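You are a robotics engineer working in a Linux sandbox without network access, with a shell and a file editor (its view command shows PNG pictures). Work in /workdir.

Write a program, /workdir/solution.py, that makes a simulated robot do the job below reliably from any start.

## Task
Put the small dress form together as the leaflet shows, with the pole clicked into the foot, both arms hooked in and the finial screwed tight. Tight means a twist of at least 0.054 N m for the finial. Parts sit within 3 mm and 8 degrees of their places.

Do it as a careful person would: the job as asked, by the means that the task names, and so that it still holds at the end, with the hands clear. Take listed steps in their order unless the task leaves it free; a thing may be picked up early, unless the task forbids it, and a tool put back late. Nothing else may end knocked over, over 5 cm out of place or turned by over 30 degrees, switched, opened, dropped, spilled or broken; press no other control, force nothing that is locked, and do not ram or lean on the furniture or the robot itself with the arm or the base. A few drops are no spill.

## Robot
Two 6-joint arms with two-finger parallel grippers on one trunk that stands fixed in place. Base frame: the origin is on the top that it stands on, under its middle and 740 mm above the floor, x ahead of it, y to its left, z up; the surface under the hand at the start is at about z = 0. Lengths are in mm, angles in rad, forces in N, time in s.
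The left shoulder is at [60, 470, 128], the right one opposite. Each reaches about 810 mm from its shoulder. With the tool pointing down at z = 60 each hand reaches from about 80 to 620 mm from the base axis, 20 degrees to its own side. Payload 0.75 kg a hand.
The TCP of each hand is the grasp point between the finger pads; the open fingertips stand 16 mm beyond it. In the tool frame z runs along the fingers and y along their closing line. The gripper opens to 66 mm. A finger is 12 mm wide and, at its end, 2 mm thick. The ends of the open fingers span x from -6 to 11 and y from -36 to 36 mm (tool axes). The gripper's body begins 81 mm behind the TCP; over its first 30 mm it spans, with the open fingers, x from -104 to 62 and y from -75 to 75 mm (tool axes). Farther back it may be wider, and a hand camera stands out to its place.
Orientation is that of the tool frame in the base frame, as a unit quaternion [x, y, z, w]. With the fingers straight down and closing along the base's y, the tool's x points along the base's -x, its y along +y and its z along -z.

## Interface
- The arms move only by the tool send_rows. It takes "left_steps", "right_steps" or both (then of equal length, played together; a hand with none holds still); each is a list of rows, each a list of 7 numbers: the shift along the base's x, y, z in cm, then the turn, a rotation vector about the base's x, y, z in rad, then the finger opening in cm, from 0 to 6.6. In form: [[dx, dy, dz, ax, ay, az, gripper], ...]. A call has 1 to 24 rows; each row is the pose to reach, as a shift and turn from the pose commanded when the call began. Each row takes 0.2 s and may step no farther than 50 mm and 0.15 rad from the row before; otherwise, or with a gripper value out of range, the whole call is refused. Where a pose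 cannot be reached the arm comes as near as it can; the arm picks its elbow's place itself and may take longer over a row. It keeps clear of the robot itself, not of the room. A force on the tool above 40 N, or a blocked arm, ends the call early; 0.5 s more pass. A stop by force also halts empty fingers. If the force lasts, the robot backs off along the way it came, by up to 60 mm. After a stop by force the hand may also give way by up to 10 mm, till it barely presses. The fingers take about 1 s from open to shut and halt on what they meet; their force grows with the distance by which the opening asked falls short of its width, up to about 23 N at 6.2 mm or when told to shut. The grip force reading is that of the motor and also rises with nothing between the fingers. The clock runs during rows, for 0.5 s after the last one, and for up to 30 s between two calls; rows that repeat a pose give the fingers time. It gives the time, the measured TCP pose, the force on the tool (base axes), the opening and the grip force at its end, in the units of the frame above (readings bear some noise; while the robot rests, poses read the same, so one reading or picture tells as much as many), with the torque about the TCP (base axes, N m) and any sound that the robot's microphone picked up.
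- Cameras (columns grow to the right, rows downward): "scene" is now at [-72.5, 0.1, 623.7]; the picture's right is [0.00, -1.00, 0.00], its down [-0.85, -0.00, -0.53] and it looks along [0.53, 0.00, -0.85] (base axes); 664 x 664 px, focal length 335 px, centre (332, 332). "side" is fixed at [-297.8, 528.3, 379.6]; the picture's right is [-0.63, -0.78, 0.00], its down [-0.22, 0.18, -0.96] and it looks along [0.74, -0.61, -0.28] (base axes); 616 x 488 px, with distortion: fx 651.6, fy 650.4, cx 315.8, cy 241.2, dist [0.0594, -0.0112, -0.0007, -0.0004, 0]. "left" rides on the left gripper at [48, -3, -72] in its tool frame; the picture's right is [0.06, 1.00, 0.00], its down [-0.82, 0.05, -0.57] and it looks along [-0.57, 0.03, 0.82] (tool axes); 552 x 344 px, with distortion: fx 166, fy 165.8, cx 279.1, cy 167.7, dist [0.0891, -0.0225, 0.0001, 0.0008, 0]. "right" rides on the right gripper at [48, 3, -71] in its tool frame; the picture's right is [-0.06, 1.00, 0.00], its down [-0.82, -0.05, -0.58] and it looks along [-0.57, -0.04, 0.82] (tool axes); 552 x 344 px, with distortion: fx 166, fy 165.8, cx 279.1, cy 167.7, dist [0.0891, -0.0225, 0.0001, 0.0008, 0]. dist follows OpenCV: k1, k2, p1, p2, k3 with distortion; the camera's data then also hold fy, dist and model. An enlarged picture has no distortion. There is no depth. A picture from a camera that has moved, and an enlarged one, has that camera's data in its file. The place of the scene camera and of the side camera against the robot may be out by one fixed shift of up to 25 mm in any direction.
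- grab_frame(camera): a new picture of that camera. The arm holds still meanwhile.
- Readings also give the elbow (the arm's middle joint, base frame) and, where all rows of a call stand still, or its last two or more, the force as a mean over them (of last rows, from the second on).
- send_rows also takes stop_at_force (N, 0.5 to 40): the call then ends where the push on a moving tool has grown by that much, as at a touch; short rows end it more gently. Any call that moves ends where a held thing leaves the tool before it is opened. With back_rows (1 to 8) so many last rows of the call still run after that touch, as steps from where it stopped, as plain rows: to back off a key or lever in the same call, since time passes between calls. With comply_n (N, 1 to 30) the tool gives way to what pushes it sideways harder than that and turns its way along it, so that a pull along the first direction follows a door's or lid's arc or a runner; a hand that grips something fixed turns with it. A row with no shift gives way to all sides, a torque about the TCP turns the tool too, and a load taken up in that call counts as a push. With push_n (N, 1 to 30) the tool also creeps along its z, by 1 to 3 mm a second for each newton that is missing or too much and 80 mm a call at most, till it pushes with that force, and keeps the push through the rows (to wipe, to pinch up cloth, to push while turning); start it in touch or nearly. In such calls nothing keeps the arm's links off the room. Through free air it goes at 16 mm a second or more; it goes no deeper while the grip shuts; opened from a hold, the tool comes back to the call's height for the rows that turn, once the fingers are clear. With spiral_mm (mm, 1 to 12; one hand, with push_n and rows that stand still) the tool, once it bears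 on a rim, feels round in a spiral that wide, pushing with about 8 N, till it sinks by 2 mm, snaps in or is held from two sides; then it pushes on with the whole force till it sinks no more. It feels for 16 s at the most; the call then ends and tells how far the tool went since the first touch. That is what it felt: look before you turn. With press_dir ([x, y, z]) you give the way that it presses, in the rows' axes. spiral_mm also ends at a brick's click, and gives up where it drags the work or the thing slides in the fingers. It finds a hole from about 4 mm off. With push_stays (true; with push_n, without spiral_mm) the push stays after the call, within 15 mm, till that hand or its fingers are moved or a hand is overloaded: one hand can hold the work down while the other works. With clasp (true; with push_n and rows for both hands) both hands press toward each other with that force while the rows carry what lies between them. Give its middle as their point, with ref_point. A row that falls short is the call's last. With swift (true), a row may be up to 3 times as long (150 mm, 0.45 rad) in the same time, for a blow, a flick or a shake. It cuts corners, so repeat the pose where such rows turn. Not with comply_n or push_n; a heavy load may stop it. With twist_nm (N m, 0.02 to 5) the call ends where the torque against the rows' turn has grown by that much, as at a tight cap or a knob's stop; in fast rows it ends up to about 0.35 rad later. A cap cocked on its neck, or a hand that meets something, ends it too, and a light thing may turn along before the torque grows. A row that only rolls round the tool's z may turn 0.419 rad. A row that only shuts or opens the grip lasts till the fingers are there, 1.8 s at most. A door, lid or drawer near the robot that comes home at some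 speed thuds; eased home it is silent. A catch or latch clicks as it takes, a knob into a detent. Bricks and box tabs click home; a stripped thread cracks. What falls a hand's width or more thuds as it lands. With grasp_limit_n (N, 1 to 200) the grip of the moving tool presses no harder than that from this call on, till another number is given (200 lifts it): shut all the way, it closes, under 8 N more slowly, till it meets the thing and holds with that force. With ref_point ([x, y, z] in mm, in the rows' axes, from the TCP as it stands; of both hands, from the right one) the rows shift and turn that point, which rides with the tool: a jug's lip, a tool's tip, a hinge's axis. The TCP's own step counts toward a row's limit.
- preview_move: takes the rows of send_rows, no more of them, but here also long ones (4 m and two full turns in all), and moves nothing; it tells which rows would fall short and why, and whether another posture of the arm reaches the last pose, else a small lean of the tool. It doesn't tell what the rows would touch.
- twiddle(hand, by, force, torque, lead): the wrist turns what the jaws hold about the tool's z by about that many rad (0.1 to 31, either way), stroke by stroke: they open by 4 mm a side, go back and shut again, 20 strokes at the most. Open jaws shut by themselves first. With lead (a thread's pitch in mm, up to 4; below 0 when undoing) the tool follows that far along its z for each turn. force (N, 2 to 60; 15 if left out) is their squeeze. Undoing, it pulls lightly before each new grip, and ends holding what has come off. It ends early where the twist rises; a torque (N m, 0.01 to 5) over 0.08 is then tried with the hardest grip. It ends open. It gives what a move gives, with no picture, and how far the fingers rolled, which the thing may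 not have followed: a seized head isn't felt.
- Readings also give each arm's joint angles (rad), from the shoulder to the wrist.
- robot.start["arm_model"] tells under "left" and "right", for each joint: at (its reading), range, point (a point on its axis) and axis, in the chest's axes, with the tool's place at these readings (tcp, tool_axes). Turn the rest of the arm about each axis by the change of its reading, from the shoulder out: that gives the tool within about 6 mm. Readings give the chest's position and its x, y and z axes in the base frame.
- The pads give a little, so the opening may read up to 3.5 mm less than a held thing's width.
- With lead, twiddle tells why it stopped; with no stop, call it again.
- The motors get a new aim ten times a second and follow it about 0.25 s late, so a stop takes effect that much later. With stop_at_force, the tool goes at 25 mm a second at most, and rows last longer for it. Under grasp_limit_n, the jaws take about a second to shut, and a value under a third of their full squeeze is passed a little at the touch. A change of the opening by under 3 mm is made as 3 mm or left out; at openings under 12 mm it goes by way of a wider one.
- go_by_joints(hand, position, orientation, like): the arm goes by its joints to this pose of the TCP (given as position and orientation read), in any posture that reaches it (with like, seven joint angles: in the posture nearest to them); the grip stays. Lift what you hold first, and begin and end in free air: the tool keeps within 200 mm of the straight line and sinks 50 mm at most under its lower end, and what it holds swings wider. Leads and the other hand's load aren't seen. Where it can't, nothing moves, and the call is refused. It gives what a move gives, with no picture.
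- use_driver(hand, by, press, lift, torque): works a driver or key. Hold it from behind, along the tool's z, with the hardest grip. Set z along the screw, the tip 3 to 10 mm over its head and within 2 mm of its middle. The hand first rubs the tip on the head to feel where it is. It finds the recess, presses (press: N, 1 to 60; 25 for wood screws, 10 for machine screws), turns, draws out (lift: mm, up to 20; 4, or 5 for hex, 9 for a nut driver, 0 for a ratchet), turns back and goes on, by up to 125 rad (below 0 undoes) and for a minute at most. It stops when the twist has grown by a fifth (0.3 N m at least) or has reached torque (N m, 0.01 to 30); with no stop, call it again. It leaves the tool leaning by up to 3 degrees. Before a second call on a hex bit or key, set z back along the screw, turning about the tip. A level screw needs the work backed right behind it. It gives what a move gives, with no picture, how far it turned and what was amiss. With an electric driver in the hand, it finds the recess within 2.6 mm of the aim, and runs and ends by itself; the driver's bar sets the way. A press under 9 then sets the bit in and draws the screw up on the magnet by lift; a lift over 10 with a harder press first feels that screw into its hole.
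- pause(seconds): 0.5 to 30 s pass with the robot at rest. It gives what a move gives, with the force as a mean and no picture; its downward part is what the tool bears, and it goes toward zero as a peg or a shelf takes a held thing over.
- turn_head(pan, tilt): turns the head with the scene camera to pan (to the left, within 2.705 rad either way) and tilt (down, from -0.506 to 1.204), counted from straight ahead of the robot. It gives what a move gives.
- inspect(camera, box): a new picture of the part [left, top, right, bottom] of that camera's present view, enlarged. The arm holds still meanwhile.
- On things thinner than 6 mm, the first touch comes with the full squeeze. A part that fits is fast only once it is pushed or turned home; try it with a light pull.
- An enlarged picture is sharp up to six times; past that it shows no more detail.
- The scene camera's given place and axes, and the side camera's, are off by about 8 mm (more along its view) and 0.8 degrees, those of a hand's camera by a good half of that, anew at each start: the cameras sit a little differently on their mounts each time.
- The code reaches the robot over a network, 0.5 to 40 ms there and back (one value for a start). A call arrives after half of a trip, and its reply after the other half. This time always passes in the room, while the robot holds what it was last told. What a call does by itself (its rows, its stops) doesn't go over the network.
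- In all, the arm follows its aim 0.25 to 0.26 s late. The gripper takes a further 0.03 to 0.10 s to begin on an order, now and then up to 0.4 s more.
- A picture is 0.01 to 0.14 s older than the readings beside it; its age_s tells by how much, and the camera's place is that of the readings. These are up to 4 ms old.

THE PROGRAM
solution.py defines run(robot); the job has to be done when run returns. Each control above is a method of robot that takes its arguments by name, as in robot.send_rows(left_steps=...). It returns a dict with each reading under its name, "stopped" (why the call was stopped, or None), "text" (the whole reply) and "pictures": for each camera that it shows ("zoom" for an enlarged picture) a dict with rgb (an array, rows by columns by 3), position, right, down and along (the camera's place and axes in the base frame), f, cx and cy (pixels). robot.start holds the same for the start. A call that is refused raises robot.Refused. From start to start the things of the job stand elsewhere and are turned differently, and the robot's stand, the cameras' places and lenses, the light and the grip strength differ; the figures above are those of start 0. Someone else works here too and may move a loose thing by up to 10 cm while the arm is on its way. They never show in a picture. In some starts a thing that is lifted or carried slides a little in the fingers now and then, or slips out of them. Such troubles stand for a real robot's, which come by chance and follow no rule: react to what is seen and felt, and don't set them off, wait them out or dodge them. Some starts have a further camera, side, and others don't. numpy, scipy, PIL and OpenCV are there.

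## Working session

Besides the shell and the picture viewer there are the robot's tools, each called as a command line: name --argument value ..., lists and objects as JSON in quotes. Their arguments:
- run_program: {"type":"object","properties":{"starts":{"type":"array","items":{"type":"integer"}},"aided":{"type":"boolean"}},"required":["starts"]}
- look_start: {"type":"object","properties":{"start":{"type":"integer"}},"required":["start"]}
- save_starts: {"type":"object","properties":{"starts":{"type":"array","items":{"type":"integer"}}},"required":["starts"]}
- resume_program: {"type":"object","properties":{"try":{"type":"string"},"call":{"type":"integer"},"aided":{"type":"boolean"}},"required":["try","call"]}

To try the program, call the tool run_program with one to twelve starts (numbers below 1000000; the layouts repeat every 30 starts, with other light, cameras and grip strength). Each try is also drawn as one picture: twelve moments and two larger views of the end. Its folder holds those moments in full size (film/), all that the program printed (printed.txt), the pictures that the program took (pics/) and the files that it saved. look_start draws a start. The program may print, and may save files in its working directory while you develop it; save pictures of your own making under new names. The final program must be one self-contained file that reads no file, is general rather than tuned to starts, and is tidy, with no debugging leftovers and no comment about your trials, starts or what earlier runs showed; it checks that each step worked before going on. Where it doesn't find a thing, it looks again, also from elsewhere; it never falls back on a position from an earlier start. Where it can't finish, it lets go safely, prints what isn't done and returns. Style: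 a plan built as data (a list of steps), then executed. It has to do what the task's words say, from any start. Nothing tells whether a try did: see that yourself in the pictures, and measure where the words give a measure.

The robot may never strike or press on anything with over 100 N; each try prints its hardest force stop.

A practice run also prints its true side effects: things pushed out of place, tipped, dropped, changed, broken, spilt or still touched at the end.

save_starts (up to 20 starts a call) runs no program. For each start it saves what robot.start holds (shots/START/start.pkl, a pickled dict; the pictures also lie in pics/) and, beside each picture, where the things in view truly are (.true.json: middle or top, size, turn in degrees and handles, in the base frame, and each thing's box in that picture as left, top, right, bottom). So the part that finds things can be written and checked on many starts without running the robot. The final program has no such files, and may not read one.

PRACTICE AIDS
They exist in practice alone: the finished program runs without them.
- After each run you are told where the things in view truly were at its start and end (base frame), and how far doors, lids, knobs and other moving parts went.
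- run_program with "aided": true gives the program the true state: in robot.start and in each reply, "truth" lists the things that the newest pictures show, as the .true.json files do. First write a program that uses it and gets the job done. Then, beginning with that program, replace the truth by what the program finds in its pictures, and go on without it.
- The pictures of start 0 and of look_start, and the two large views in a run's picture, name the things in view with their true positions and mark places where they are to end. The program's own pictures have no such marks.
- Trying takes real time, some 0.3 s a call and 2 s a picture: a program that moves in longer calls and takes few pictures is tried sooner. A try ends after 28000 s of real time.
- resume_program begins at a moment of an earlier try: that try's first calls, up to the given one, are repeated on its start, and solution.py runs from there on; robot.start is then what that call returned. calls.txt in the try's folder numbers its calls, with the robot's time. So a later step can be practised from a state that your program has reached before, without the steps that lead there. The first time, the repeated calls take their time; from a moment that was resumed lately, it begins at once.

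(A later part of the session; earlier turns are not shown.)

```bash
cd /workdir && cat src/i_find.py src/j_bench.py
```

```text
# ---------------------------------------------------------------- finding the parts

MAP_X, MAP_Y, MAP_STEP = (-440, 200), (-470, 470), 2.0
BINS = 8


def floor_under(points):
    return BOARD_TOP * over_board(points)


def rested(part, place, way=EZ):
    """The pose moved along a way till the part just lies on the board or the table."""
    for _ in range(2):
        points = apply(place, part.skin)
        place = shifted(place, way / way[2] * (floor_under(points) - points[:, 2]).max())
    return place


def tint_of(colours, board):
    red, green, blue = np.moveaxis(colours - board, -1, 0)
    return np.stack([(red + green + blue) / 3, red - green, green - blue], -1)


def map_points(z):
    x, y = np.meshgrid(np.arange(*MAP_X, MAP_STEP), np.arange(*MAP_Y, MAP_STEP), indexing="ij")
    return np.stack([x, y, np.full_like(x, z)], -1)


def odd_spots(views, hulls):
    """Middles and half widths of patches that differ from the board and the table and that no hull hides."""
    points = map_points(BOARD_TOP)
    top, seen = np.zeros(points.shape, np.float32), np.zeros(points.shape[:2], bool)
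    for view in views:
        here = view.sees(points)
        top[here], seen = sample(view.log, view.project(points))[here], seen | here
    hidden, eye = np.zeros(seen.shape, np.uint8), views[0].camera[:3, 3]
    for hull in hulls:
        shade = eye + (hull.corners - eye) * (eye[2] - BOARD_TOP) / np.maximum(eye[2] - hull.corners[:, 2:], 100)
        outline = cv2.convexHull(((shade[:, 1::-1] - points[0, 0, 1::-1]) / MAP_STEP).astype(np.int32))
        cv2.fillConvexPoly(hidden, outline, 1)
    seen &= cv2.dilate(hidden, np.ones((5, 5), np.uint8)) == 0
    coarse, odd = np.clip((top - 2.5) * 80, 0, 255), seen.copy()
    for ground, near in ((over_board(points), over_board(points, 10)), (~over_board(points), ~over_board(points, -10))):
        filled = np.where((ground & seen)[..., None], coarse, np.median(coarse[ground & seen], 0))
        odd &= ~near | (norm((coarse - cv2.medianBlur(filled.astype(np.uint8), 111)) / 80) > 0.27)
    solid = cv2.morphologyEx(odd.astype(np.uint8), cv2.MORPH_OPEN, np.ones((3, 3), np.uint8))
    solid = cv2.morphologyEx(solid, cv2.MORPH_CLOSE, np.ones((5, 5), np.uint8))
    depth = cv2.distanceTransform(np.pad(solid, 1), cv2.DIST_L2, 5)[1:-1, 1:-1] * MAP_STEP
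    sharp = norm(cv2.morphologyEx(top, cv2.MORPH_GRADIENT, np.ones((3, 3), np.uint8))) > 0.35
    sharp &= seen & (over_board(points, -6) | ~over_board(points, 10))
    spots = []
    while depth.max() > 4.5:
        at = np.unravel_index(np.argmax(depth), depth.shape)
        away = norm(points - points[at])
        if np.sum(sharp[away < depth[at] + 12]) > 12:
            spots.append((points[at], float(depth[at])))
        depth[away < max(25, 1.5 * depth[at])] = 0
    return spots


def edge_maps(view):
    """For each of a few directions, how clear an edge of that direction lies at or beside each pixel."""
    down, right = np.gradient(view.log, axis=(0, 1))
    maps = []
    for angle in np.arange(BINS) * np.pi / BINS:
        across = norm(np.cos(angle) * right + np.sin(angle) * down)
        along = norm(np.cos(angle) * down - np.sin(angle) * right)
        clear = np.clip((across - 1.5 * along) / 0.08, 0, 1).astype(np.float32)
        maps.append(cv2.GaussianBlur(cv2.dilate(clear, np.ones((3, 3), np.uint8)), (0, 0), 1.0))
    return np.array(maps)


def slide_over(view, maps, shape, place, blockers, reach):
    """Slides a shape's edges over the picture; gives the best match and the pose, on the same level, that has it."""
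    index, points, tangents, _ = seen_pieces(shape, place, view, blockers)
    if len(index) < 12:
        return 0.0, place
    some = slice(None, None, 1 + len(index) // 120)
    pixels, _, normals = view.frame(points[some], tangents[some])
    bins = np.round(np.arctan2(normals[:, 1], normals[:, 0]) / np.pi * BINS).astype(int) % BINS
    wide = int(reach * view.f / view.depth(points).mean() / 2)
    ticks = 2 * np.arange(-wide, wide + 1)
    columns, rows = (np.clip(np.round(pixels[:, k, None]).astype(int) + ticks, 0, view.size[k] - 1) for k in (0, 1))
    weights = shape.pieces[index[some], 16]
    scores = np.tensordot(weights, maps[bins[:, None, None], rows[:, :, None], columns[:, None, :]], 1) / weights.sum()
    row, column = np.unravel_index(np.argmax(scores), scores.shape)
    middle = points.mean(0)
    moved = view.on_level(view.project(middle) + (ticks[column], ticks[row]), middle[2])
    return scores.max(), shifted(place, moved - middle)


def tips_at(spot, reach):
    """The turns by which a thing near a spot may lie tipped over the rim of the board."""
    ways = [way for way in (EX, -EX, EY, -EY) if over_board(spot - reach * way) and not over_board(spot + reach * way)]
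    return [np.zeros(3)] + [np.cross(EZ, way) * angle * DEG for way in ways for angle in (11, 22, 33)]


def hunch(view, maps, part, spot, rest, tip, blockers):
    """The best match of a part that lies in a given way somewhere near a spot."""
    period = 2 * np.pi / (part.fold if abs(rest[2, 2]) > 0.5 else min(part.fold, 1))
    size = norm(np.ptp(part.skin, axis=0)[:2] if abs(rest[2, 2]) > 0.5 else np.ptp(part.skin, axis=0))
    guesses = []
    for yaw in np.arange(0, period - 1e-6, np.clip(7 / size, 2 * DEG, 15 * DEG)):
        place = pose(spot, rot(tip) @ rot(EZ * yaw)) @ rest @ pose(-part.middle)
        place = rested(part, place, unit(view.camera[:3, 3] - spot))
        guesses.append(slide_over(view, maps, part.shape, place, blockers, 18 + size / 5))
    return max(guesses, key=lambda guess: guess[0])


def fit_lying(part, guess, view, blockers, tilt):
    """Fits a part that lies on the floor, leaning from the guess by about tilt degrees."""
    way, sigma = unit(view.camera[:3, 3] - guess[:3, 3]), spread([4, 4, 0.3 + tilt / 4], [tilt, tilt, 8])
    for reaches in (REACHES[:-2], REACHES[-3:]):
        fit = fit_shapes([(part.shape, rested(part, guess, way), sigma)], [view], blockers, reaches)[0]
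        guess = fit.place
    return fit


def verify(part, guess, album, blockers, tipped):
    """Fits a guess in an enlarged picture."""
    view = album.showing(apply(guess, part.skin))
    tilt = 6 if tipped else 3 if part.name == "padded arm" else 0.3
    yaws = (0, np.pi / 2) if part.name == "neck block" else (0,)
    return max((fit_lying(part, guess @ upright((0, 0, 0), yaw), view, blockers, tilt) for yaw in yaws),
               key=lambda fit: fit.share)


def shows_tint(part, place, view, board, blockers):
    points = seen_pieces(part.shape, place, view, blockers)[1]
    if part.tint is None or len(points) < 5:
        return True
    inner = np.array([(hull.low + hull.high) / 2 for hull in part.hulls(place)])
    inner = inner[np.argmin(norm(points[:, None] - inner), 1)]
    tint = tint_of(np.median(sample(view.log, view.project(0.7 * points + 0.3 * inner)), 0), board)
    return min(TINTS, key=lambda name: norm((tint - TINTS[name]) * (0.4, 1, 1))) == part.tint
# ---------------------------------------------------------------- what is where

def board_colour(views):
    points = np.array([(x, y, BOARD_TOP) for x in range(-150, 100, 10) for y in range(-330, 330, 10)])
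    return np.median(np.vstack([sample(view.log, view.project(points[view.sees(points)])) for view in views]), 0)


def find_cloth(view):
    """Hulls round the red cloth that may lie beside the board."""
    table = np.array([(x, y, 30.0) for x in range(-300, 400, 8) for y in range(-700, 700, 8) if abs(y) > 330])
    tint = tint_of(sample(view.log, view.project(table)), board_colour([view]))
    red = table[view.sees(table) & (tint[:, 1] > 0.3) & (tint[:, 2] < 0.05)]
    margin = box((-20, 20), (-12, 12), (-30, 45)).corners
    patches = [red[side * red[:, 1] > 0] for side in (1, -1)]
    return [Hull(np.vstack([patch + corner for corner in margin])) for patch in patches if len(patch) > 40]


class Album:
    """Enlarged pictures from a camera that stands still; a new one is taken only where none shows the points."""

    def __init__(self, look, margin):
        self.look, self.margin, self.views = look, margin, []

    def showing(self, points):
        for view in self.views:
            if view.sees(points, 25).all():
                return view
        self.views.append(self.look(np.vstack([points - self.margin, points + self.margin])))
        return self.views[-1]


class Bench:
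    """The parts and the other things on the table, as last seen."""

    def __init__(self, rig):
        self.rig, self.parts, self.fixed = rig, kit(), []

    def furnish(self):
        """Notes what stands about: holder, leaflet, the robot's own mast and feet, and the cloth."""
        leaflet = Hull([(x, y, z) for x, z in ((153, 0), (355, 0), (355, 277), (240, 277)) for y in (-214, 214)])
        mast = Hull(np.vstack([ring(0, 56, 56, 8), ring(80, 56, 56, 8), ring(714, 45, 45, 8) - 162 * EX]))
        feet = [cylinder(arm.shoulder, *size) for arm in self.rig.arms for size in ((108, 0, 22), (72, 0, 75))]
        self.fixed = [box((-14, 14), (-14, 14), (0, 28)).at(HOLDER), leaflet]
        self.fixed += [hull.at(self.rig.arms[0].first_base) for hull in [mast] + feet]
        self.fixed += find_cloth(self.rig.scene_view())

    def placed(self):
        return [part for part in self.parts.values() if part.place is not None]

    def missing(self):
        return [part for part in self.parts.values() if part.place is None]

    def hulls(self, without=(), arms=()):
        return (self.fixed + [hull for part in self.placed() if part not in without for hull in part.hulls()]
                + [hull for arm in arms for hull in arm_hulls(arm, arm.joints, arm.opening)])

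    def blockers(self, *parts):
        return self.hulls(parts, self.rig.arms)

    def move(self, part, place):
        """Notes a new pose; the parts that are fitted together shift as one."""
        shift = (apply(place, part.middle) - part.centre()) * (1, 1, 0)
        for other in self.placed():
            if part.fitted and other.fitted:
                other.place = shifted(other.place, shift)
        part.place = place

    def find_pole_in_holder(self):
        part = self.parts["pole"]
        view = self.rig.scene_view(apply(HOLDER, part.skin))
        maps, blockers = edge_maps(view), self.blockers(part)
        leans = np.arange(-4, 4.1, 0.5) * DEG
        guesses = [slide_over(view, maps, part.shape, nudge(HOLDER, np.r_[0, 0, 0, a, b, 0]), blockers, 2)
                   for a in leans for b in leans[::2]]
        guess = max(guesses, key=lambda g: g[0])[1]
        fit = fit_shapes([(part.shape, guess, spread([0.7, 0.7, 0.3], 2))], [view], blockers, REACHES[1:])[0]
        log("pole in holder", fit.share)  # DEV
        if fit.share > 0.4:
            part.place = fit.place

    def strays(self, parts):
        """Those of the parts that the head does not see where they were."""
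        wide, close = Album(self.rig.scene_view, np.array([110, 110, 0])), Album(self.rig.scene_view, 12)

        def there(part, album):
            view, blockers = album.showing(apply(part.place, part.skin)), self.blockers(part)
            body = (part.shape, part.place, spread([1, 1, 0.2], 1))
            return (len(seen_pieces(part.shape, part.place, view, blockers)[0]) < 20
                    or fit_shapes([body], [view], blockers, REACHES[1:])[0].share > 0.55)

        return [part for part in parts if not there(part, wide) and not there(part, close)]

    def search(self, look):
        """Looks over the whole table for the parts that have no place; look gives a view of some points."""
        views = [look(np.array([(x, y, 0) for x in xs for y in ys])) for xs in ((MAP_X[0], -110), (-130, MAP_X[1]))
                 for ys in ((MAP_Y[0], 10), (-10, MAP_Y[1]))]
        maps, board, album = [edge_maps(view) for view in views], board_colour(views), Album(look, 12)
        for round_ in range(4):
            missing = [part for part in self.missing() if round_ or part.name == "foot"]
            tipped, unusual = round_ > 1, round_ > 2
            blockers, found = self.blockers(), []
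            for spot, size in odd_spots(views, blockers) if missing else ():
                k = np.argmin([np.abs(view.project(spot) - view.size / 2).max() for view in views])
                guesses = []
                for part in {part.name: part for part in missing}.values():
                    if size < 0.2 * np.ptp(part.skin, axis=0)[:2].min() and not unusual:
                        continue
                    for rest, tip in product(part.rests[:None if unusual else part.usual], tips_at(spot, 45 * tipped)):
                        score, place = hunch(views[k], maps[k], part, spot, rest, tip, blockers)
                        if score > 0.3 and shows_tint(part, place, views[k], board, blockers):
                            guesses.append((score, part, place))
                for score, part, place in guesses:
                    if score > (0.6 if tipped else 0.75) * max(guess[0] for guess in guesses):
                        found.append((verify(part, place, album, blockers, tipped), part.name))
            for fit, name in sorted(found, key=lambda f: -f[0].share * f[0].count ** 0.1):
                part = next((p for p in missing if p.name == name and p.place is None), None)
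                if part and fit.share > (0.55 if unusual else 0.7) and fit.count > 18 and self.vacant(part, fit.place):
                    log("found", round_, name, fit.share, apply(fit.place, part.middle), lean_of(fit.place) / DEG)  # DEV
                    part.place = fit.place

    def vacant(self, part, place):
        points = apply(place, part.skin)
        return all(np.mean(hull.distance(points) < 2) < 0.15 for hull in self.hulls())
```

```bash
cd /workdir && cat src/k_plan.py
```

```text
# ---------------------------------------------------------------- choosing grips

STANDOFF = 50.0


def opening_for(width):
    return min(OPEN, width + 12)


class Stop:
    """A pose of a part that a hand comes to along its fingers, and that the part enters or leaves straight up."""

    def __init__(self, place, rise, kind):
        self.place, self.rise, self.kind = place, rise, kind

    def empty_way(self, grips, count):
        tools = (self.place @ grips)[..., None, :, :]
        return tools @ np.array([pose(-EZ * back) for back in np.linspace(STANDOFF, 0, count)])

    def loaded_way(self, grips, count):
        tools = (self.place @ grips)[..., None, :, :]
        return np.array([pose(EZ * height) for height in np.linspace(0, self.rise, count)]) @ tools


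class Leg:
    """One carry: an arm takes a part with a grip and brings it to a stop."""

    def __init__(self, arm, grip, width, stop):
        self.arm, self.grip, self.width, self.stop = arm, grip, width, stop

    def slipped(self):
        """Whether the part sits in the fingers much otherwise than was planned."""
        miss = gap(inv(self.arm.held), self.grip)
        return norm(miss[:3]) > 5 or norm(miss[3:]) > 8 * DEG


def strain(arm, tools):
    """How awkward each run of tool poses is for an arm; infinite where it cannot follow them."""
    joints = arm.readings_for(tools)
    freedom = arm.freedom(joints).min(-1)
    smooth = np.abs(np.diff(joints, axis=-2)).max((-1, -2)) < 0.9
    return np.where(smooth & (freedom > 0.08), 4 * np.maximum(0, 0.55 - freedom), np.inf)


def poor_sight(tools):
    """Hands see a joint best from the side and with their camera beneath."""
    lean = np.arccos(np.clip(-tools[..., 2, 2], -1, 1))
    return 1.5 * (tools[..., 2, 0] > 0) + ((lean - 48 * DEG) / (20 * DEG)) ** 2 + np.abs(tools[..., 0, 2])


class Planner:
    """Finds how a part gets from where it is to a goal: directly, by way of the board, or from hand to hand."""

    def __init__(self, bench, part, goals):
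        self.bench, self.part, self.goals, self.arms = bench, part, goals, bench.rig.arms
        self.grips, self.widths, self.costs = part.grips()
        for grip in part.tried:
            self.costs = self.costs + 2 * (np.abs(self.grips[:, :3, 2] - grip[:3, 2]).max(1) < 0.2)
        self.hulls, self.rooms, self.fits = bench.hulls([part]), {}, {}
        self.start, self.holding = (Stop(part.place, 45.0, "lying"),), None
        for arm in self.arms:
            if arm.load is part:
                self.start, self.holding = (), [(0.0, arm, len(self.grips), ())]
                self.fits[len(self.grips)] = True
                self.grips = np.concatenate([self.grips, [inv(arm.held)]])
                self.widths, self.costs = np.r_[self.widths, arm.opening + 1.5], np.r_[self.costs, 0]

    def effort(self, arm, stop, index):
        """The cost of each of these grips at a stop, obstacles aside."""
        grips = self.grips[index]
        tools = np.concatenate([stop.empty_way(grips, 2), stop.loaded_way(grips, 3)[:, 1:]], 1)
        cost = strain(arm, tools)
        if stop.kind == "goal":
            return cost + self.costs[index] / 2 + poor_sight(tools[:, 1])
        return np.where(tools[:, 1, 2, 2] < -0.45, cost + self.costs[index] / 2, np.inf)

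    def suits(self, k):
        """Whether the hand can come to a grip and close without fouling the part itself."""
        if k not in self.fits:
            hulls, width = self.part.shape.hulls, self.widths[k]
            way = Stop(np.eye(4), 0, "air").empty_way(self.grips[k], 6)
            self.fits[k] = (Space(None, hulls, width + 4, floor=False).hand_room(way[-1], 2).min() > 0
                            and Space(None, hulls, opening_for(width), floor=False).hand_room(way, 2).min() > 1
                            and min(hull.at(way[-1]).distance(self.part.skin).min() for hull in PALM) > 6)
        return self.fits[k]

    def tightness(self, arm, stop, k):
        """The cost of the obstacles near a grip at a stop; infinite where the arm would touch them."""
        if (arm, stop, k) not in self.rooms:
            grip, width, room = self.grips[k], self.widths[k], -1
            ways = ((opening_for(width), stop.empty_way(grip, 1 + 4)[::-1]),
                    (width, stop.loaded_way(grip, 2 + int(stop.rise / 20))))
            if Space(arm, self.hulls, ways[0][0]).hand_room(ways[0][1][0], 1)[0] > 0.5 and self.suits(k):
                room = min(Space(arm, self.hulls, opening).clearance(arm.readings_for(way), 8).min()
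                           for opening, way in ways)
            self.rooms[arm, stop, k] = 5 / (room + 0.5) if room > 0.5 else np.inf
        return self.rooms[arm, stop, k]

    def ranked(self, stop_lists, among=None, wanted=8):
        """The best (cost, arm, grip, stops) that work at all stops of one of the lists."""
        options = []
        for arm, stops in product(self.arms, stop_lists):
            index = range(len(self.grips)) if among is None else {k for _, a, k, _ in among if a is arm}
            index, cost = np.array(sorted(index), int), np.zeros(len(index))
            for stop in stops:
                if len(index):
                    cost = cost + self.effort(arm, stop, index)
                    index, cost = index[np.isfinite(cost)], cost[np.isfinite(cost)]
            options += [(c, arm, k, stops) for c, k in zip(cost, index)]
        best = []
        for cost, arm, k, stops in sorted(options, key=lambda option: option[0])[:2500]:
            if len(best) >= wanted and cost > best[wanted // 8][0] - 0.6 * len(stops):
                break
            for stop in stops:
                cost += self.tightness(arm, stop, k) if np.isfinite(cost) else 0
            if np.isfinite(cost):
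                best = sorted(best + [(cost, arm, k, stops)], key=lambda option: option[0])
        return best

    def leg(self, option):
        _, arm, k, stops = option
        return Leg(arm, self.grips[k], self.widths[k], stops[-1])

    def hands_apart(self, giver, taker):
        """The room between two hands while one comes to its grip and the other leaves its own."""
        least = 12.0
        for still, moving in ((giver, taker), (taker, giver)):
            hulls = hand_hulls(self.grips[still], self.widths[still])
            way = Stop(np.eye(4), 0, "air").empty_way(self.grips[moving], 4)
            space = Space(None, hulls, opening_for(self.widths[moving]), floor=False)
            least = min(least, space.hand_room(way, least).min()) if least > 4 else least
        return least

    def meeting(self, giver, taker):
        """The cost and the stop of the best place in the air for one hand to pass the part to the other."""
        turns = Rotation.random(1200, random_state=1).as_matrix()
        spots = apply(self.arms[0].first_base, list(product((190, 260), (-150, 0, 150), (250, 330))))
        places = np.array([pose(spot, turn) for spot in spots for turn in turns]) @ pose(-self.part.middle)
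        sight = unit(places[:, :3, 3] - self.bench.rig.scene_camera[:3, 3])
        cost, ways = 0, []
        for _, arm, k, _ in (giver, taker):
            ways.append(places[:, None] @ Stop(np.eye(4), 0, "air").empty_way(self.grips[k], 3))
            joints = arm.readings_for(ways[-1][:, -1])
            cost = cost + strain(arm, ways[-1]) + 0.1 * norm(joints[:, [3, 5]])
            cost = cost + 2 * np.maximum(0, np.sum(ways[-1][:, -1, :3, 2] * sight, 1))
        for n in np.argsort(cost)[:40]:
            room = 20.0 if np.isfinite(cost[n]) else 0
            for (_, arm, k, _), way, (_, other, j, _), beside in zip((giver, taker), ways, (taker, giver), ways[::-1]):
                if room > 15:
                    links = arm_hulls(other, other.readings_for(beside[n, -1]), self.widths[j])[-2:]
                    space = Space(arm, self.hulls + links, OPEN, apply(inv(self.grips[k]), self.part.skin))
                    room = space.clearance(arm.readings_for(way[n]), room).min()
            if room > 15:
                return cost[n], Stop(places[n], 0, "air")
        return np.inf, None

    def by_hand(self, givers, takers):
        pairs = sorted(((g, t) for g in givers for t in takers if g[1] is not t[1]), key=lambda p: p[0][0] + p[1][0])
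        pairs = [(g, t) for g, t in pairs if self.grips[g[2], :3, 2] @ self.grips[t[2], :3, 2] < 0.3]
        rated = []
        for giver, taker in pairs[::1 + len(pairs) // 600]:
            room = self.hands_apart(giver[2], taker[2])
            if room > 4:
                rated.append((giver[0] + taker[0] + 12 / room, giver, taker))
        plans = []
        for cost, giver, taker in sorted(rated, key=lambda r: r[0])[:24:3]:
            more, stop = self.meeting(giver, taker) if len(plans) < 3 else (np.inf, None)
            if stop:
                plans.append((cost + more, [self.leg((*giver[:3], [stop])), self.leg(taker)]))
        return plans

    def free_stops(self):
        """Places on the board, clear of other things, where the part could lie as it does now or as it should."""
        part, stops = self.part, []
        now = np.argmin([norm(rest[2, :3] - part.place[2, :3]) for rest in part.rests])
        spots = np.array(list(product(range(-140, 100, 35), range(-280, 281, 40), [BOARD_TOP + 15])), float)
        room = np.min([hull.distance(spots + EZ * up) for hull in self.hulls for up in (0, 80)], 0)
        for rest in (part.rests[k] @ pose(-part.middle) for k in {now, 0}):
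            reach = norm(apply(rest, part.skin)[:, :2]).max()
            free = spots[(room > reach + 22) & over_board(spots, -reach - 4)]
            stops += [Stop(rested(part, upright(spot, yaw) @ rest), 45.0, "lying")
                      for spot in free[::1 + len(free) // 24] for yaw in np.arange(8) * np.pi / 4]
        return stops

    def by_board(self, givers, takers, stops):
        plans = []
        onward = self.ranked([(stop, goal) for stop in stops for goal in self.goals], takers, 200)
        for stop in list({option[3][0]: None for option in onward})[:12]:
            first = self.ranked([(*self.start, stop)], givers)
            if first:
                plans.append((first[0][0] + next(o[0] for o in onward if o[3][0] is stop), [self.leg(first[0])]))
        return plans

    def legs(self):
        """The carries that come next; where they end on the board, the part has to be planned for anew."""
        direct = self.ranked([(*self.start, goal) for goal in self.goals], self.holding)
        plans = [(option[0] - 3, [self.leg(option)]) for option in direct[:1]]
        if not plans or plans[0][0] > 4:
            givers = self.holding or self.ranked([self.start], wanted=120)
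            takers = self.ranked([(goal,) for goal in self.goals], wanted=120)
            stops = self.free_stops()
            plans += self.by_board(givers, takers, stops) + self.by_hand(givers, takers)
            if not plans:
                middle = apply(self.arms[0].first_base, (250, 0, 0))
                stops = sorted(stops, key=lambda stop: norm(apply(stop.place, self.part.middle) - middle))[:32]
                plans = [(o[0], [self.leg(o)]) for o in self.ranked([(*self.start, s) for s in stops], givers)]
        if not plans:
            raise Trouble(f"no grip brings the {self.part.name} to its place")
        self.cost = min(p[0] for p in plans)  # DEV
        return min(plans, key=lambda plan: plan[0])[1]
```

```bash
cd /workdir && cat src/l_work.py
```

```text
# ---------------------------------------------------------------- basic skills

class Worker:
    """Getting ready, getting about, and taking and letting go of parts."""

    def __init__(self, robot):
        self.rig = Rig(robot)
        self.bench = Bench(self.rig)
        self.parts, self.arms = self.bench.parts, self.rig.arms
        self.homes = {arm: arm.readings_for(aimed((230, arm.sign * 400, 330), 0, 0)) for arm in self.arms}

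    def holder(self, part):
        return next((arm for arm in self.arms if arm.load is part), None)

    def space(self, arm):
        load = apply(arm.held, arm.load.skin) if arm.load else None
        opening = arm.opening if arm.load else max(arm.opening, arm.grip)
        return Space(arm, self.bench.hulls([arm.load], [self.rig.other(arm)]), opening, load)

    def go(self, arm, joints, margin=18):
        self.rig.follow(arm, self.space(arm).route(arm.joints, joints, margin))

    def park(self, *arms):
        for arm in arms:
            if travel(arm.joints, self.homes[arm]) > 0.1:
                self.go(arm, self.homes[arm])

    def clear_view(self):
        """Takes both hands up and out of the way, and finds the board."""
        for arm in self.arms:
            if travel(arm.joints, self.homes[arm]) > 0.1:
                self.rig.follow(arm, [arm.joints, arm.joints - 0.25 * np.eye(6)[1], self.homes[arm]])
            self.rig.anchor(arm)
        self.rig.note(self.rig.robot.turn_head(pan=0.0, tilt=1.0))
        self.rig.place_scene_camera()
        self.bench.furnish()

    def find_parts(self):
        self.bench.find_pole_in_holder()
        self.bench.search(self.rig.scene_view)
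        if len(self.bench.placed()) < 4:
            raise Trouble("the parts are not to be seen")

    def calibrate(self, side):
        """Shows the hand camera the grid from postures that differ as much as they can."""
        arm = next(arm for arm in self.arms if arm.side == side)
        spots = [(x, arm.sign * y, BOARD_TOP) for x in (-90, -20, 50) for y in (60, 150, 240)]
        stances = list(product(np.arange(0, 360, 45) * DEG, (0, 35 * DEG), (0, 60 * DEG, -60 * DEG)))
        joints = arm.readings_for(np.array([backed(aimed(spot, *stance), 175) for spot in spots for stance in stances]))
        joints = joints[(arm.freedom(joints) > 0.3) & (np.abs(joints[:, [3, 5]]).max(1) < 2)]
        joints = joints[self.space(arm).clearance(joints, 45) >= 45]
        tried = []
        while len(arm.sightings) < 7 and len(tried) < 12:
            if arm.sightings and tried:
                score = np.min([norm((joints - done) * (2, 2, 2, 1, 1.5, 0.6)) for done in tried], 0)
            else:
                tool = arm.world(joints)[0]
                score = -100 * tool[:, 2, 2] - norm(tool[:, :2, 3] - (-40, arm.sign * 150))
                score -= sum((200 * (travel(joints, done) < 0.3) for done in tried), 0)
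            tried.append(joints[np.argmax(score)])
            self.go(arm, tried[-1], 40 if len(arm.sightings) < 3 else 25)
            self.rig.sight_grid(arm, self.bench.placed())
        log("calibrated", side, len(arm.sightings), len(tried), arm.errors[:6] / DEG)  # DEV
        self.park(arm)
        if len(arm.sightings) < 4:
            raise Trouble(f"the {side} hand camera does not find the grid")

    def review(self):
        """With the hands out of the way, checks that all loose things are where they were, or finds them anew."""
        self.park(*self.arms)
        foot = self.parts["foot"]
        loose = [part for part in self.bench.placed() if (part is foot or not part.fitted) and not self.holder(part)]
        strays = self.bench.strays(loose)
        if foot in strays:
            strays += [part for part in self.bench.placed() if part.fitted and part is not foot]
        before = {part: part.place for part in strays}
        for part in strays:
            log("STRAY", part.name)  # DEV
            part.place = None
        if strays:
            self.bench.search(self.rig.scene_view)
        if foot in strays and foot.place is not None:
            yaw = yaw_of(before[foot]) + wrap(yaw_of(foot.place) - yaw_of(before[foot]), np.pi / 2)
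            carried = upright(foot.place[:3, 3], yaw) @ inv(before[foot])
            for part in strays:
                part.place = carried @ before[part] if part.fitted else part.place
        for part in strays:
            if part.place is None and part.fitted:
                part.place = before[part]

    def look_for(self, part):
        """Finds a part that has no place: with the head, then with each hand from several sides."""
        if part.place is None:
            self.bench.search(self.rig.scene_view)
        base = self.arms[0].first_base
        for spot, arm in product(((120, 60), (380, 100), (250, 300)), self.arms):
            if part.place is None and not arm.load:
                target = apply(base, (spot[0], arm.sign * spot[1], 0))
                tools = [aimed(target, way * DEG, lean * DEG) @ pose((0, 0, -300), inv(arm.mount())[:3, :3])
                         for way in range(0, 360, 20) for lean in (0, 15, 30)]
                joints = arm.readings_for(np.array(tools))
                rating = np.minimum(arm.freedom(joints), 0.6) * (self.space(arm).clearance(joints) > 25)
                if rating.max() > 0.1:
                    self.go(arm, joints[np.argmax(rating)])
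                    self.rig.sight_grid(arm, self.bench.placed())
                    self.bench.search(lambda points: self.rig.hand_view(arm, points))
                    self.park(arm)
        if part.place is None:
            raise Trouble(f"the {part.name} is not to be found")

    def views(self, arm, points, scene=True):
        """Enlarged pictures of some points from a hand and from the head, and how far each camera may be off."""
        views = [self.rig.hand_view(arm, points)] + [self.rig.scene_view(points) for _ in range(scene)]
        return views, np.array([1.6, 0.3])[:len(views)]

    def spot(self, arm, part, scene):
        """Fits a part that the hand is about to take; gives its pose as that hand sees it."""
        giver = self.holder(part)
        points = apply(part.place, part.skin)
        views, slack = self.views(arm, np.vstack([points - 8, points + 8]), scene)
        sigma = spread(2, 3) if giver else spread([2, 2, 1], [2, 2, 4])
        sigma = sigma if scene else spread([1, 1, 0.3], 1)
        blockers = self.bench.blockers(part)
        fit = fit_shapes([(part.shape, part.place, sigma)], views, blockers, slack=slack)[0]
        log("spot", part.name, round(fit.share, 2), gap(fit.place, part.place) / spread(1, 1), fit.shifts[0])  # DEV
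        show(views, [(part, fit)], blockers)  # DEV
        if fit.share < 0.45:
            raise Trouble(f"the {part.name} is not where it was")
        part.place = fit.place
        if giver:
            giver.held = inv(giver.tool()) @ part.place
        return shifted(fit.place, fit.shifts[0])

    def reach_for(self, arm, part, grip, width):
        """Brings the open hand round a part; gives the part's pose as that hand sees it."""
        rig = self.rig
        arm.grip = opening_for(width)
        self.go(arm, arm.readings_for(backed(part.place @ grip, STANDOFF)))
        tool = self.spot(arm, part, True) @ grip
        rig.settle(arm, backed(tool, STANDOFF), 2.0, 2)
        rig.glide(arm, backed(tool, 22))
        rig.settle(arm, backed(tool, 22), 1.5, 3)
        rig.glide(arm, tool, 4)
        seen = self.spot(arm, part, False)
        rig.settle(arm, seen @ grip, 1.2, 4)
        return seen

    def take(self, part, leg):
        """Takes a part from where it lies or from the other hand."""
        arm, giver = leg.arm, self.holder(part)
        seen = self.reach_for(arm, part, leg.grip, leg.width)
        opening = self.rig.jaws(arm, 0, grasp_limit_n=200)
        log("take", part.name, "opening", opening, leg.width)  # DEV
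        if not 0.75 * leg.width - 3 < opening < leg.width + 4:
            part.tried.append(leg.grip)
            raise Trouble(f"the fingers did not get the {part.name}")
        held = inv(arm.tool()) @ seen
        if part.name == "pole":
            centre, closing = apply(held, leg.grip[:3, 3]), held[:3, :3] @ leg.grip[:3, 1]
            held = pose(centre, rot(np.cross(closing, EY))) @ pose(-centre) @ held
        arm.load, arm.held = part, shifted(held, -EY * apply(held, leg.grip[:3, 3])[1])
        if giver:
            self.let_go(giver)
            self.park(giver)
        else:
            self.rig.glide(arm, shifted(arm.tool(), 45 * EZ), 5)
        self.regard(arm)

    def regard(self, arm, base=None, near=None, wide=True):
        """Measures how the hand holds its load and, near some points, where the base for it stands."""
        part, tool = arm.load, arm.tool()
        if arm.opening < 2:
            raise Trouble(f"the {part.name} has slipped out of the fingers")
        points = apply(part.place, part.skin)
        views, slack = self.views(arm, np.vstack([points - 8, points + 8]) if near is None else near)
        blockers = self.bench.blockers(part, base)

        def fitted(slip, reaches):
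            bodies = [(part.shape, nudge(tool, slip) @ arm.held, part.doubt(2.5))]
            bodies += [(base.shape, base.place, base.doubt(2, standing=True))] if base else []
            return fit_shapes(bodies, views, blockers, reaches, slack)

        fits = fitted(np.zeros(6), REACHES[0 if wide else 1:])
        for swings, slides in (((-6, -3, 3, 6), (0,)), ((-18, -13, -9, -5, 0, 5, 9, 13, 18), (0, -6, 6, -12))):
            if fits[0].share < (0.85 if wide and len(slides) == 1 else 0.6):
                slips = [np.r_[slide * EZ, swing * DEG * tool[:3, 1]] for swing in swings for slide in slides]
                others = [fitted(slip, REACHES) for slip in slips]
                fits = max([fits] + others, key=lambda some: some[0].share + 0.04 * (some is fits))
        for thing, fit in zip((part, base), fits):  # DEV
            log("regard", thing.name, round(fit.share, 2), gap(fit.place, thing.place) / spread(1, 1), fit.shifts[0])  # DEV
        show(views, list(zip((part, base), fits)), blockers)  # DEV
        if fits[0].share < 0.4:
            raise Trouble(f"the {part.name} is not in the hand as it was")
        part.place, arm.held = fits[0].place, inv(tool) @ fits[0].place
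        if base:
            if fits[1].share < 0.4:
                raise Trouble(f"the {base.name} is not where it was")
            self.bench.move(base, fits[1].place)

    def let_go(self, arm):
        arm.load = None
        self.rig.jaws(arm, opening_for(arm.opening) if arm.grip == 0 else arm.grip)
        self.rig.glide(arm, backed(arm.tool(), STANDOFF), 5)

    def sink(self, arm, place, goal, step, lag, steer=0.0):
        """Lowers the load in steps to a height over a pose, or till it lags too far; gives the height it has then.

        Steer is the share of the sideways error that each step makes up for.
        """
        height = reached = arm.load.place[2, 3] - place[2, 3]
        bias = np.zeros(6)
        while reached > goal and reached - height < lag:
            height = max(height - step, min(height - 3, goal - 5))
            aim = nudge(place, bias + np.r_[height * EZ, 0, 0, 0]) @ inv(arm.held)
            stopped = self.rig.glide(arm, aim, 4, learn=False)
            miss = gap(place, arm.load.place)
            bias, reached = bias + steer * miss * (1, 1, 0, 1, 1, 1), -miss[2]
            if stopped:
                break
        log("sink", round(height), -miss / spread(1, 1) if "miss" in locals() else "", arm.force)  # DEV
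        return reached

    def ease(self, arm):
        """Takes the pressure off the load."""
        self.rig.drive(arm, [arm.joints], learn=False)

    def put_down(self, leg):
        arm, place, part = leg.arm, leg.stop.place, leg.arm.load
        self.go(arm, arm.readings_for(shifted(place, 35 * EZ) @ inv(arm.held)))
        self.regard(arm)
        self.rig.settle(arm, shifted(place, 15 * EZ) @ inv(arm.held), 1.5, 3)
        self.sink(arm, place, 0.5, 6, 7)
        self.ease(arm)
        self.let_go(arm)
        self.spot(arm, part, True)

    def fetch(self, part, goals):
        """Gets a part into a hand in a way that suits one of the goals; gives the last leg."""
        for _ in range(5):
            legs = Planner(self.bench, part, goals).legs()
            log("plan", part.name, [(l.arm.side, l.stop.kind, int(l.width), (l.stop.place @ l.grip)[:3, 2].round(2).tolist()) for l in legs])  # DEV
            for leg in legs:
                if leg.arm.load is not part:
                    if not self.rig.other(leg.arm).load:
                        self.park(self.rig.other(leg.arm))
                    self.take(part, leg)
                if leg.stop.kind == "lying":
                    self.put_down(leg)
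                elif leg.slipped():
                    break
                elif leg.stop.kind == "air":
                    self.go(leg.arm, leg.arm.readings_for(leg.stop.place @ inv(leg.arm.held)))
                else:
                    return leg
        raise Trouble(f"the {part.name} could not be brought into a good grip")

    def withdraw(self, arm):
        """After a mishap, takes a hand out from among things: straight up with a load, else back along its fingers."""
        part = arm.load
        if part and self.rig.jaws(arm, 0) < 2:
            part.place = part = arm.load = None
        if part:
            others = [other for other in self.bench.placed() if other is not part]
            rise = next(h for h in range(0, 500, 10) if not any(part.touches(other, h * EZ) for other in others))
            self.rig.glide(arm, shifted(arm.tool(), (rise + 12) * EZ), 4)
        elif arm.grip == 0 or self.space(arm).clearance(arm.joints)[0] < 10:
            self.let_go(arm)

    def recover(self):
        for arm in sorted(self.arms, key=lambda arm: arm.load is not None):
            if travel(arm.joints, self.homes[arm]) > 0.1:
                self.withdraw(arm)
                self.park(arm)
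```

```bash
cd /workdir && cat src/m_build.py src/n_run.py
```

```text
# ---------------------------------------------------------------- putting the form together

SOCKET_FLOOR = 15.4
STACK = ("stem", "hip", "waist", "chest", "shoulder", "neck", "plate", "finial")
THREAD_START, THREAD_END, THREAD_PITCH = 7.5, 1.2, 1.0
TIGHT = 0.085


class Joint:
    """How a part goes onto its base, straight down to one of some seats (poses in the frame of the base).

    Its nose meets the base when it is mouth mm over the seat; from narrows on it fits closely.
    """

    def __init__(self, base, seats, mouth, narrows=None, nose=(0, 0, 0)):
        self.base, self.mouth, self.narrows, self.nose = base, mouth, narrows or mouth, np.array(nose)
        self.seats = [inv(base.place) @ seat for seat in seats]

    def places(self):
        return [self.base.place @ seat for seat in self.seats]


class Builder(Worker):
    """The steps of the leaflet."""

    def level(self, key):
        """The height at which a part of the stack stands."""
        below = sum(self.parts[k].height for k in STACK[:STACK.index(key)])
        return self.parts["foot"].place[2, 3] + SOCKET_TOP + below

    def joint(self, key):
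        part, foot, pole, shoulder = (self.parts[k] for k in (key, "foot", "pole", "shoulder"))
        if key == "pole":
            seats = [foot.place @ pose((SOCKET_FLOOR + 0.6) * EZ) @ turn for turn in part.turns()]
            return Joint(foot, seats, SOCKET_TOP - SOCKET_FLOOR - 0.6)
        if key in STACK:
            height = self.level(key) + THREAD_START * (key == "finial")
            seat = upright((*pole.centre()[:2], height), np.pi / 2 + wrap(yaw_of(foot.place), np.pi / 2))
            mouth = pole.place[2, 3] + POLE_LENGTH - height
            return Joint(pole, [seat @ turn for turn in part.turns()], mouth, (mouth - STUD_LENGTH) * (key != "finial"))
        seats = [shoulder.place @ turn @ pose((-ARM_HOLE, 0, shoulder.height)) for turn in shoulder.turns()]
        hooked = [p.place for p in self.bench.placed() if p.fitted and p.name == part.name]
        seats = [seat for seat in seats if all(norm(gap(seat, place)[:3]) > 20 for place in hooked)]
        return Joint(shoulder, seats, PEG_LENGTH, nose=-PEG_LENGTH * EZ)

    def line_up(self, arm, joint, seat, height, wide):
        """Brings the load to a height over its seat."""
        for round_ in range(4):
            tip = apply(shifted(joint.base.place @ seat, height * EZ), joint.nose)
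            self.regard(arm, joint.base, tip + box((-32, 32), (-32, 32), (-30, 45)).corners, wide and not round_)
            place = shifted(joint.base.place @ seat, height * EZ)
            miss = apply(place, joint.nose) - apply(arm.load.place, joint.nose)
            if norm(miss * (1, 1, 0.2)) < 1.0 and norm(gap(place, arm.load.place)[3:]) < 1.2 * DEG:
                break
            aim = shifted(place, EZ * (4 if wide and norm(miss[:2]) > 3 else 0))
            left = self.rig.settle(arm, aim @ inv(arm.held), 0.6, 6, apply(arm.held, joint.nose), (1, 1, 0.15))
            log("line up", round_, miss, left)  # DEV

    def join(self, leg, joint):
        """Lowers the load to its seat; where it meets a rim, it is lifted and lined up again."""
        arm, base, random = leg.arm, joint.base, np.random.default_rng(len(leg.arm.load.tried))
        seat = inv(base.place) @ leg.stop.place
        self.go(arm, arm.readings_for(shifted(leg.stop.place, (joint.mouth + 16) * EZ) @ inv(arm.held)))
        hover, entered = joint.mouth + 6, max(joint.narrows - 4, joint.narrows / 2)
        for attempt in range(8):
            self.line_up(arm, joint, seat, hover, hover > joint.mouth)
            if leg.slipped() and hover > joint.mouth:
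                raise Trouble(f"the {arm.load.name} has slid in the fingers")
            aside = np.r_[random.normal(0, 0.1 * attempt, 2), 0]
            height = self.sink(arm, shifted(base.place @ seat, aside), entered - 1, 3, 11, 0.3)
            if height < entered:
                for _ in range(3):
                    if height > 3:
                        self.ease(arm)
                        height = self.sink(arm, base.place @ seat, 2, 12 if height < 30 else 20, 13)
                self.ease(arm)
                self.regard(arm, wide=False)
                height = gap(arm.load.place, base.place @ seat)[2]
                if height < min(7, entered):
                    return base.place @ seat
            hover = (joint.narrows if height < joint.mouth - 6 else joint.mouth) + 6
            self.ease(arm)
            self.rig.glide(arm, shifted(arm.tool(), (hover + 1 - height) * EZ), 4)
        arm.load.tried.append(leg.grip)
        raise Trouble(f"the {arm.load.name} does not go in")

    def sits(self, part, seat, arm=None):
        """Looks, with the head and perhaps a hand, whether a part sits at a seat, and if so notes it there."""
        points = apply(seat, part.skin)
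        points = np.vstack([points - 10, points + 10])
        views, slack = self.views(arm, points) if arm else ([self.rig.scene_view(points)], 0.3)
        blockers = self.bench.blockers(part)
        fit = fit_shapes([(part.shape, seat, spread([1, 1, 2], [1.5, 1.5, 3]))], views, blockers, slack=slack)[0]
        miss = gap(fit.place, seat)
        log("sits", part.name, round(fit.share, 2), miss / spread(1, 1))  # DEV
        show(views, [(part, fit)], blockers)  # DEV
        if fit.share > 0.45 and norm(miss[:3]) < 2.8 and norm(miss[3:]) < 7.5 * DEG:
            part.place, part.fitted = upright((*fit.place[:2, 3], seat[2, 3]), yaw_of(fit.place)), True
        return part.fitted

    def bring(self, key):
        """Brings a part to its seat; gives the arm that holds it there, and the seat."""
        part = self.parts[key]
        self.review()
        self.look_for(self.parts["foot"])
        self.parts["foot"].fitted = True
        joint = self.joint(key)
        if part.place is None and any(self.sits(part, place) for place in joint.places()[:2]):
            return None, part.place
        self.look_for(part)
        leg = self.fetch(part, [Stop(place, joint.mouth + 12, "goal") for place in joint.places()])
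        return leg.arm, self.join(leg, joint)

    def fit(self, key):
        """Puts a part on the form and lets it go."""
        arm, seat = self.bring(key)
        if arm:
            self.let_go(arm)
            if not self.sits(self.parts[key], seat, arm):
                self.parts[key].place = None
                raise Trouble(f"the {self.parts[key].name} does not sit right")

    def hook(self, key):
        """Hooks in a padded arm: the one beyond the foot first, since it can reach one side only."""
        loose = [k for k, part in self.parts.items() if part.name == "padded arm" and not part.fitted]
        rank = {k: (self.holder(self.parts[k]) is not None, self.parts[k].place is not None and
                    self.parts[k].centre()[0] > 0) for k in loose}
        self.fit(max(loose, key=rank.get))

    def click(self, key):
        """Sets the pole into the foot and pushes it home."""
        pole, rig = self.parts[key], self.rig
        rig.heard = ""
        arm, seat = self.bring(key)
        for force in (8, 11, 14, 17, 20, 25, 30):
            if "snap" not in rig.heard:
                rig.press(arm, force, comply_n=2)
        rig.anchor(arm)
        self.let_go(arm)
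        if "snap" not in rig.heard:
            raise Trouble("the pole did not click")
        if not self.sits(pole, shifted(seat, -0.6 * EZ), arm):
            raise Trouble("the pole does not sit right")

    def stroke(self, arm, tools, squeeze, stops=1):
        """Turns the hand through some poses and back; gives the mean torque that it read at its stops on the way."""
        rig, joints, readings = self.rig, arm.readings_for(tools), []
        rig.settle(arm, tools[0], 1.0, 4)
        if squeeze and not 22 < rig.jaws(arm, 0, grasp_limit_n=squeeze) < 30:
            raise Trouble("the fingers did not get the finial")
        for piece in np.array_split(joints[1:], stops):
            stopped = rig.drive(arm, piece, learn=False)
            readings.append(arm.twist)
            if stopped:
                break
        rig.jaws(arm, opening_for(27))
        rig.drive(arm, joints[travel(joints, arm.joints).argmin()::-1])
        return np.mean(readings)

    def tighten(self, key):
        """Screws the finial down in strokes about its axis, with a light grip that slips when it is home.

        The twist is what the torque reads more in a firm stroke than in one with open fingers.
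        """
        self.review()
        finial = self.parts[key]
        arm = min(self.arms, key=lambda arm: norm(apply(arm.base(), arm.shoulder) - finial.centre()))
        outward = finial.centre() - apply(arm.base(), arm.shoulder)
        azimuths = np.arctan2(outward[1], outward[0]) + np.linspace(45, -45, 19) * DEG
        grips = np.array([aimed(13 * EZ, azimuth, 30 * DEG) @ pose((-3.5, 0, -9)) for azimuth in azimuths])
        finial.place = pose(finial.place[:3, 3])
        self.reach_for(arm, finial, grips[0], 27)
        squeezes = [13, 13, 13, 16, 19, 23]
        for _ in range(16):
            ends = []
            for run in (grips, grips[::-1]):
                self.rig.drive(arm, arm.readings_for(pose(finial.place[:3, 3]) @ run))
                ends.append(self.spot(arm, finial, run is grips)[:3, 3])
            tools = np.array([pose(centre) for centre in np.linspace(ends[1], ends[0], len(grips))]) @ grips
            left = finial.place[2, 3] - self.level(key) - THREAD_END
            log("finial left", left)  # DEV
            for _ in range(int(np.clip(4 * left / THREAD_PITCH + 2, 3, 8))):
                self.stroke(arm, tools, 7)
            if left < 1.2:
                twist = np.mean([self.stroke(arm, tools[:9], squeezes[0], 8) - self.stroke(arm, tools[:9], 0, 8)
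                                 for _ in range(2)])
                log("twist", squeezes[0], twist)  # DEV
                squeezes = squeezes[1:] or squeezes
                if twist > TIGHT:
                    return self.let_go(arm)
        raise Trouble("the finial does not get tight")

    def inspect(self):
        """With the hands clear, looks whether all parts are still on the form."""
        self.review()
        for part in self.bench.strays([part for key, part in self.parts.items() if key != "pole"]):
            log("NOT SEEN", part.name)  # DEV

    def stand_down(self):
        """Lays down what the hands hold and takes them out of the way."""
        for arm in self.arms:
            if arm.load:
                planner = Planner(self.bench, arm.load, [])
                options = planner.ranked([(stop,) for stop in planner.free_stops()], planner.holding)
                if options:
                    self.put_down(planner.leg(options[0]))
        self.park(*self.arms)
# ---------------------------------------------------------------- the plan

ATTEMPTS = 6
PLAN = [
    ("find the board", Builder.clear_view),
    ("find the parts", Builder.find_parts),
    ("measure the left arm", Builder.calibrate, "left"),
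    ("measure the right arm", Builder.calibrate, "right"),
    ("click the pole into the foot", Builder.click, "pole"),
    ("slide on the stem", Builder.fit, "stem"),
    ("slide on the hip block", Builder.fit, "hip"),
    ("slide on the waist block", Builder.fit, "waist"),
    ("slide on the chest block", Builder.fit, "chest"),
    ("slide on the shoulder block", Builder.fit, "shoulder"),
    ("hook in the first arm", Builder.hook, "first arm"),
    ("hook in the second arm", Builder.hook, "second arm"),
    ("slide on the neck block", Builder.fit, "neck"),
    ("slide on the neck plate", Builder.fit, "plate"),
    ("set the finial on the pole", Builder.fit, "finial"),
    ("screw the finial tight", Builder.tighten, "finial"),
    ("check the form", Builder.inspect),
]


def succeeds(builder, title, action, *arguments):
    try:
        action(builder, *arguments)
    except (Trouble, builder.rig.robot.Refused) as trouble:
        print(f"{title}: {trouble}")
        return False
    return True


def carry_out(builder, step):
    for _ in range(ATTEMPTS):
        if succeeds(builder, *step):
            return True
        trouble_hook(builder, step)  # DEV
        succeeds(builder, "get clear", Builder.recover)
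    return False


def run(robot):
    builder = Builder(robot)
    for number, step in enumerate(PLAN):
        if not carry_out(builder, step):
            succeeds(builder, "let go", Builder.stand_down)
            print("Not done:", "; ".join(title for title, *_ in PLAN[number:]))
            return
    print("The dress form is together.")
```

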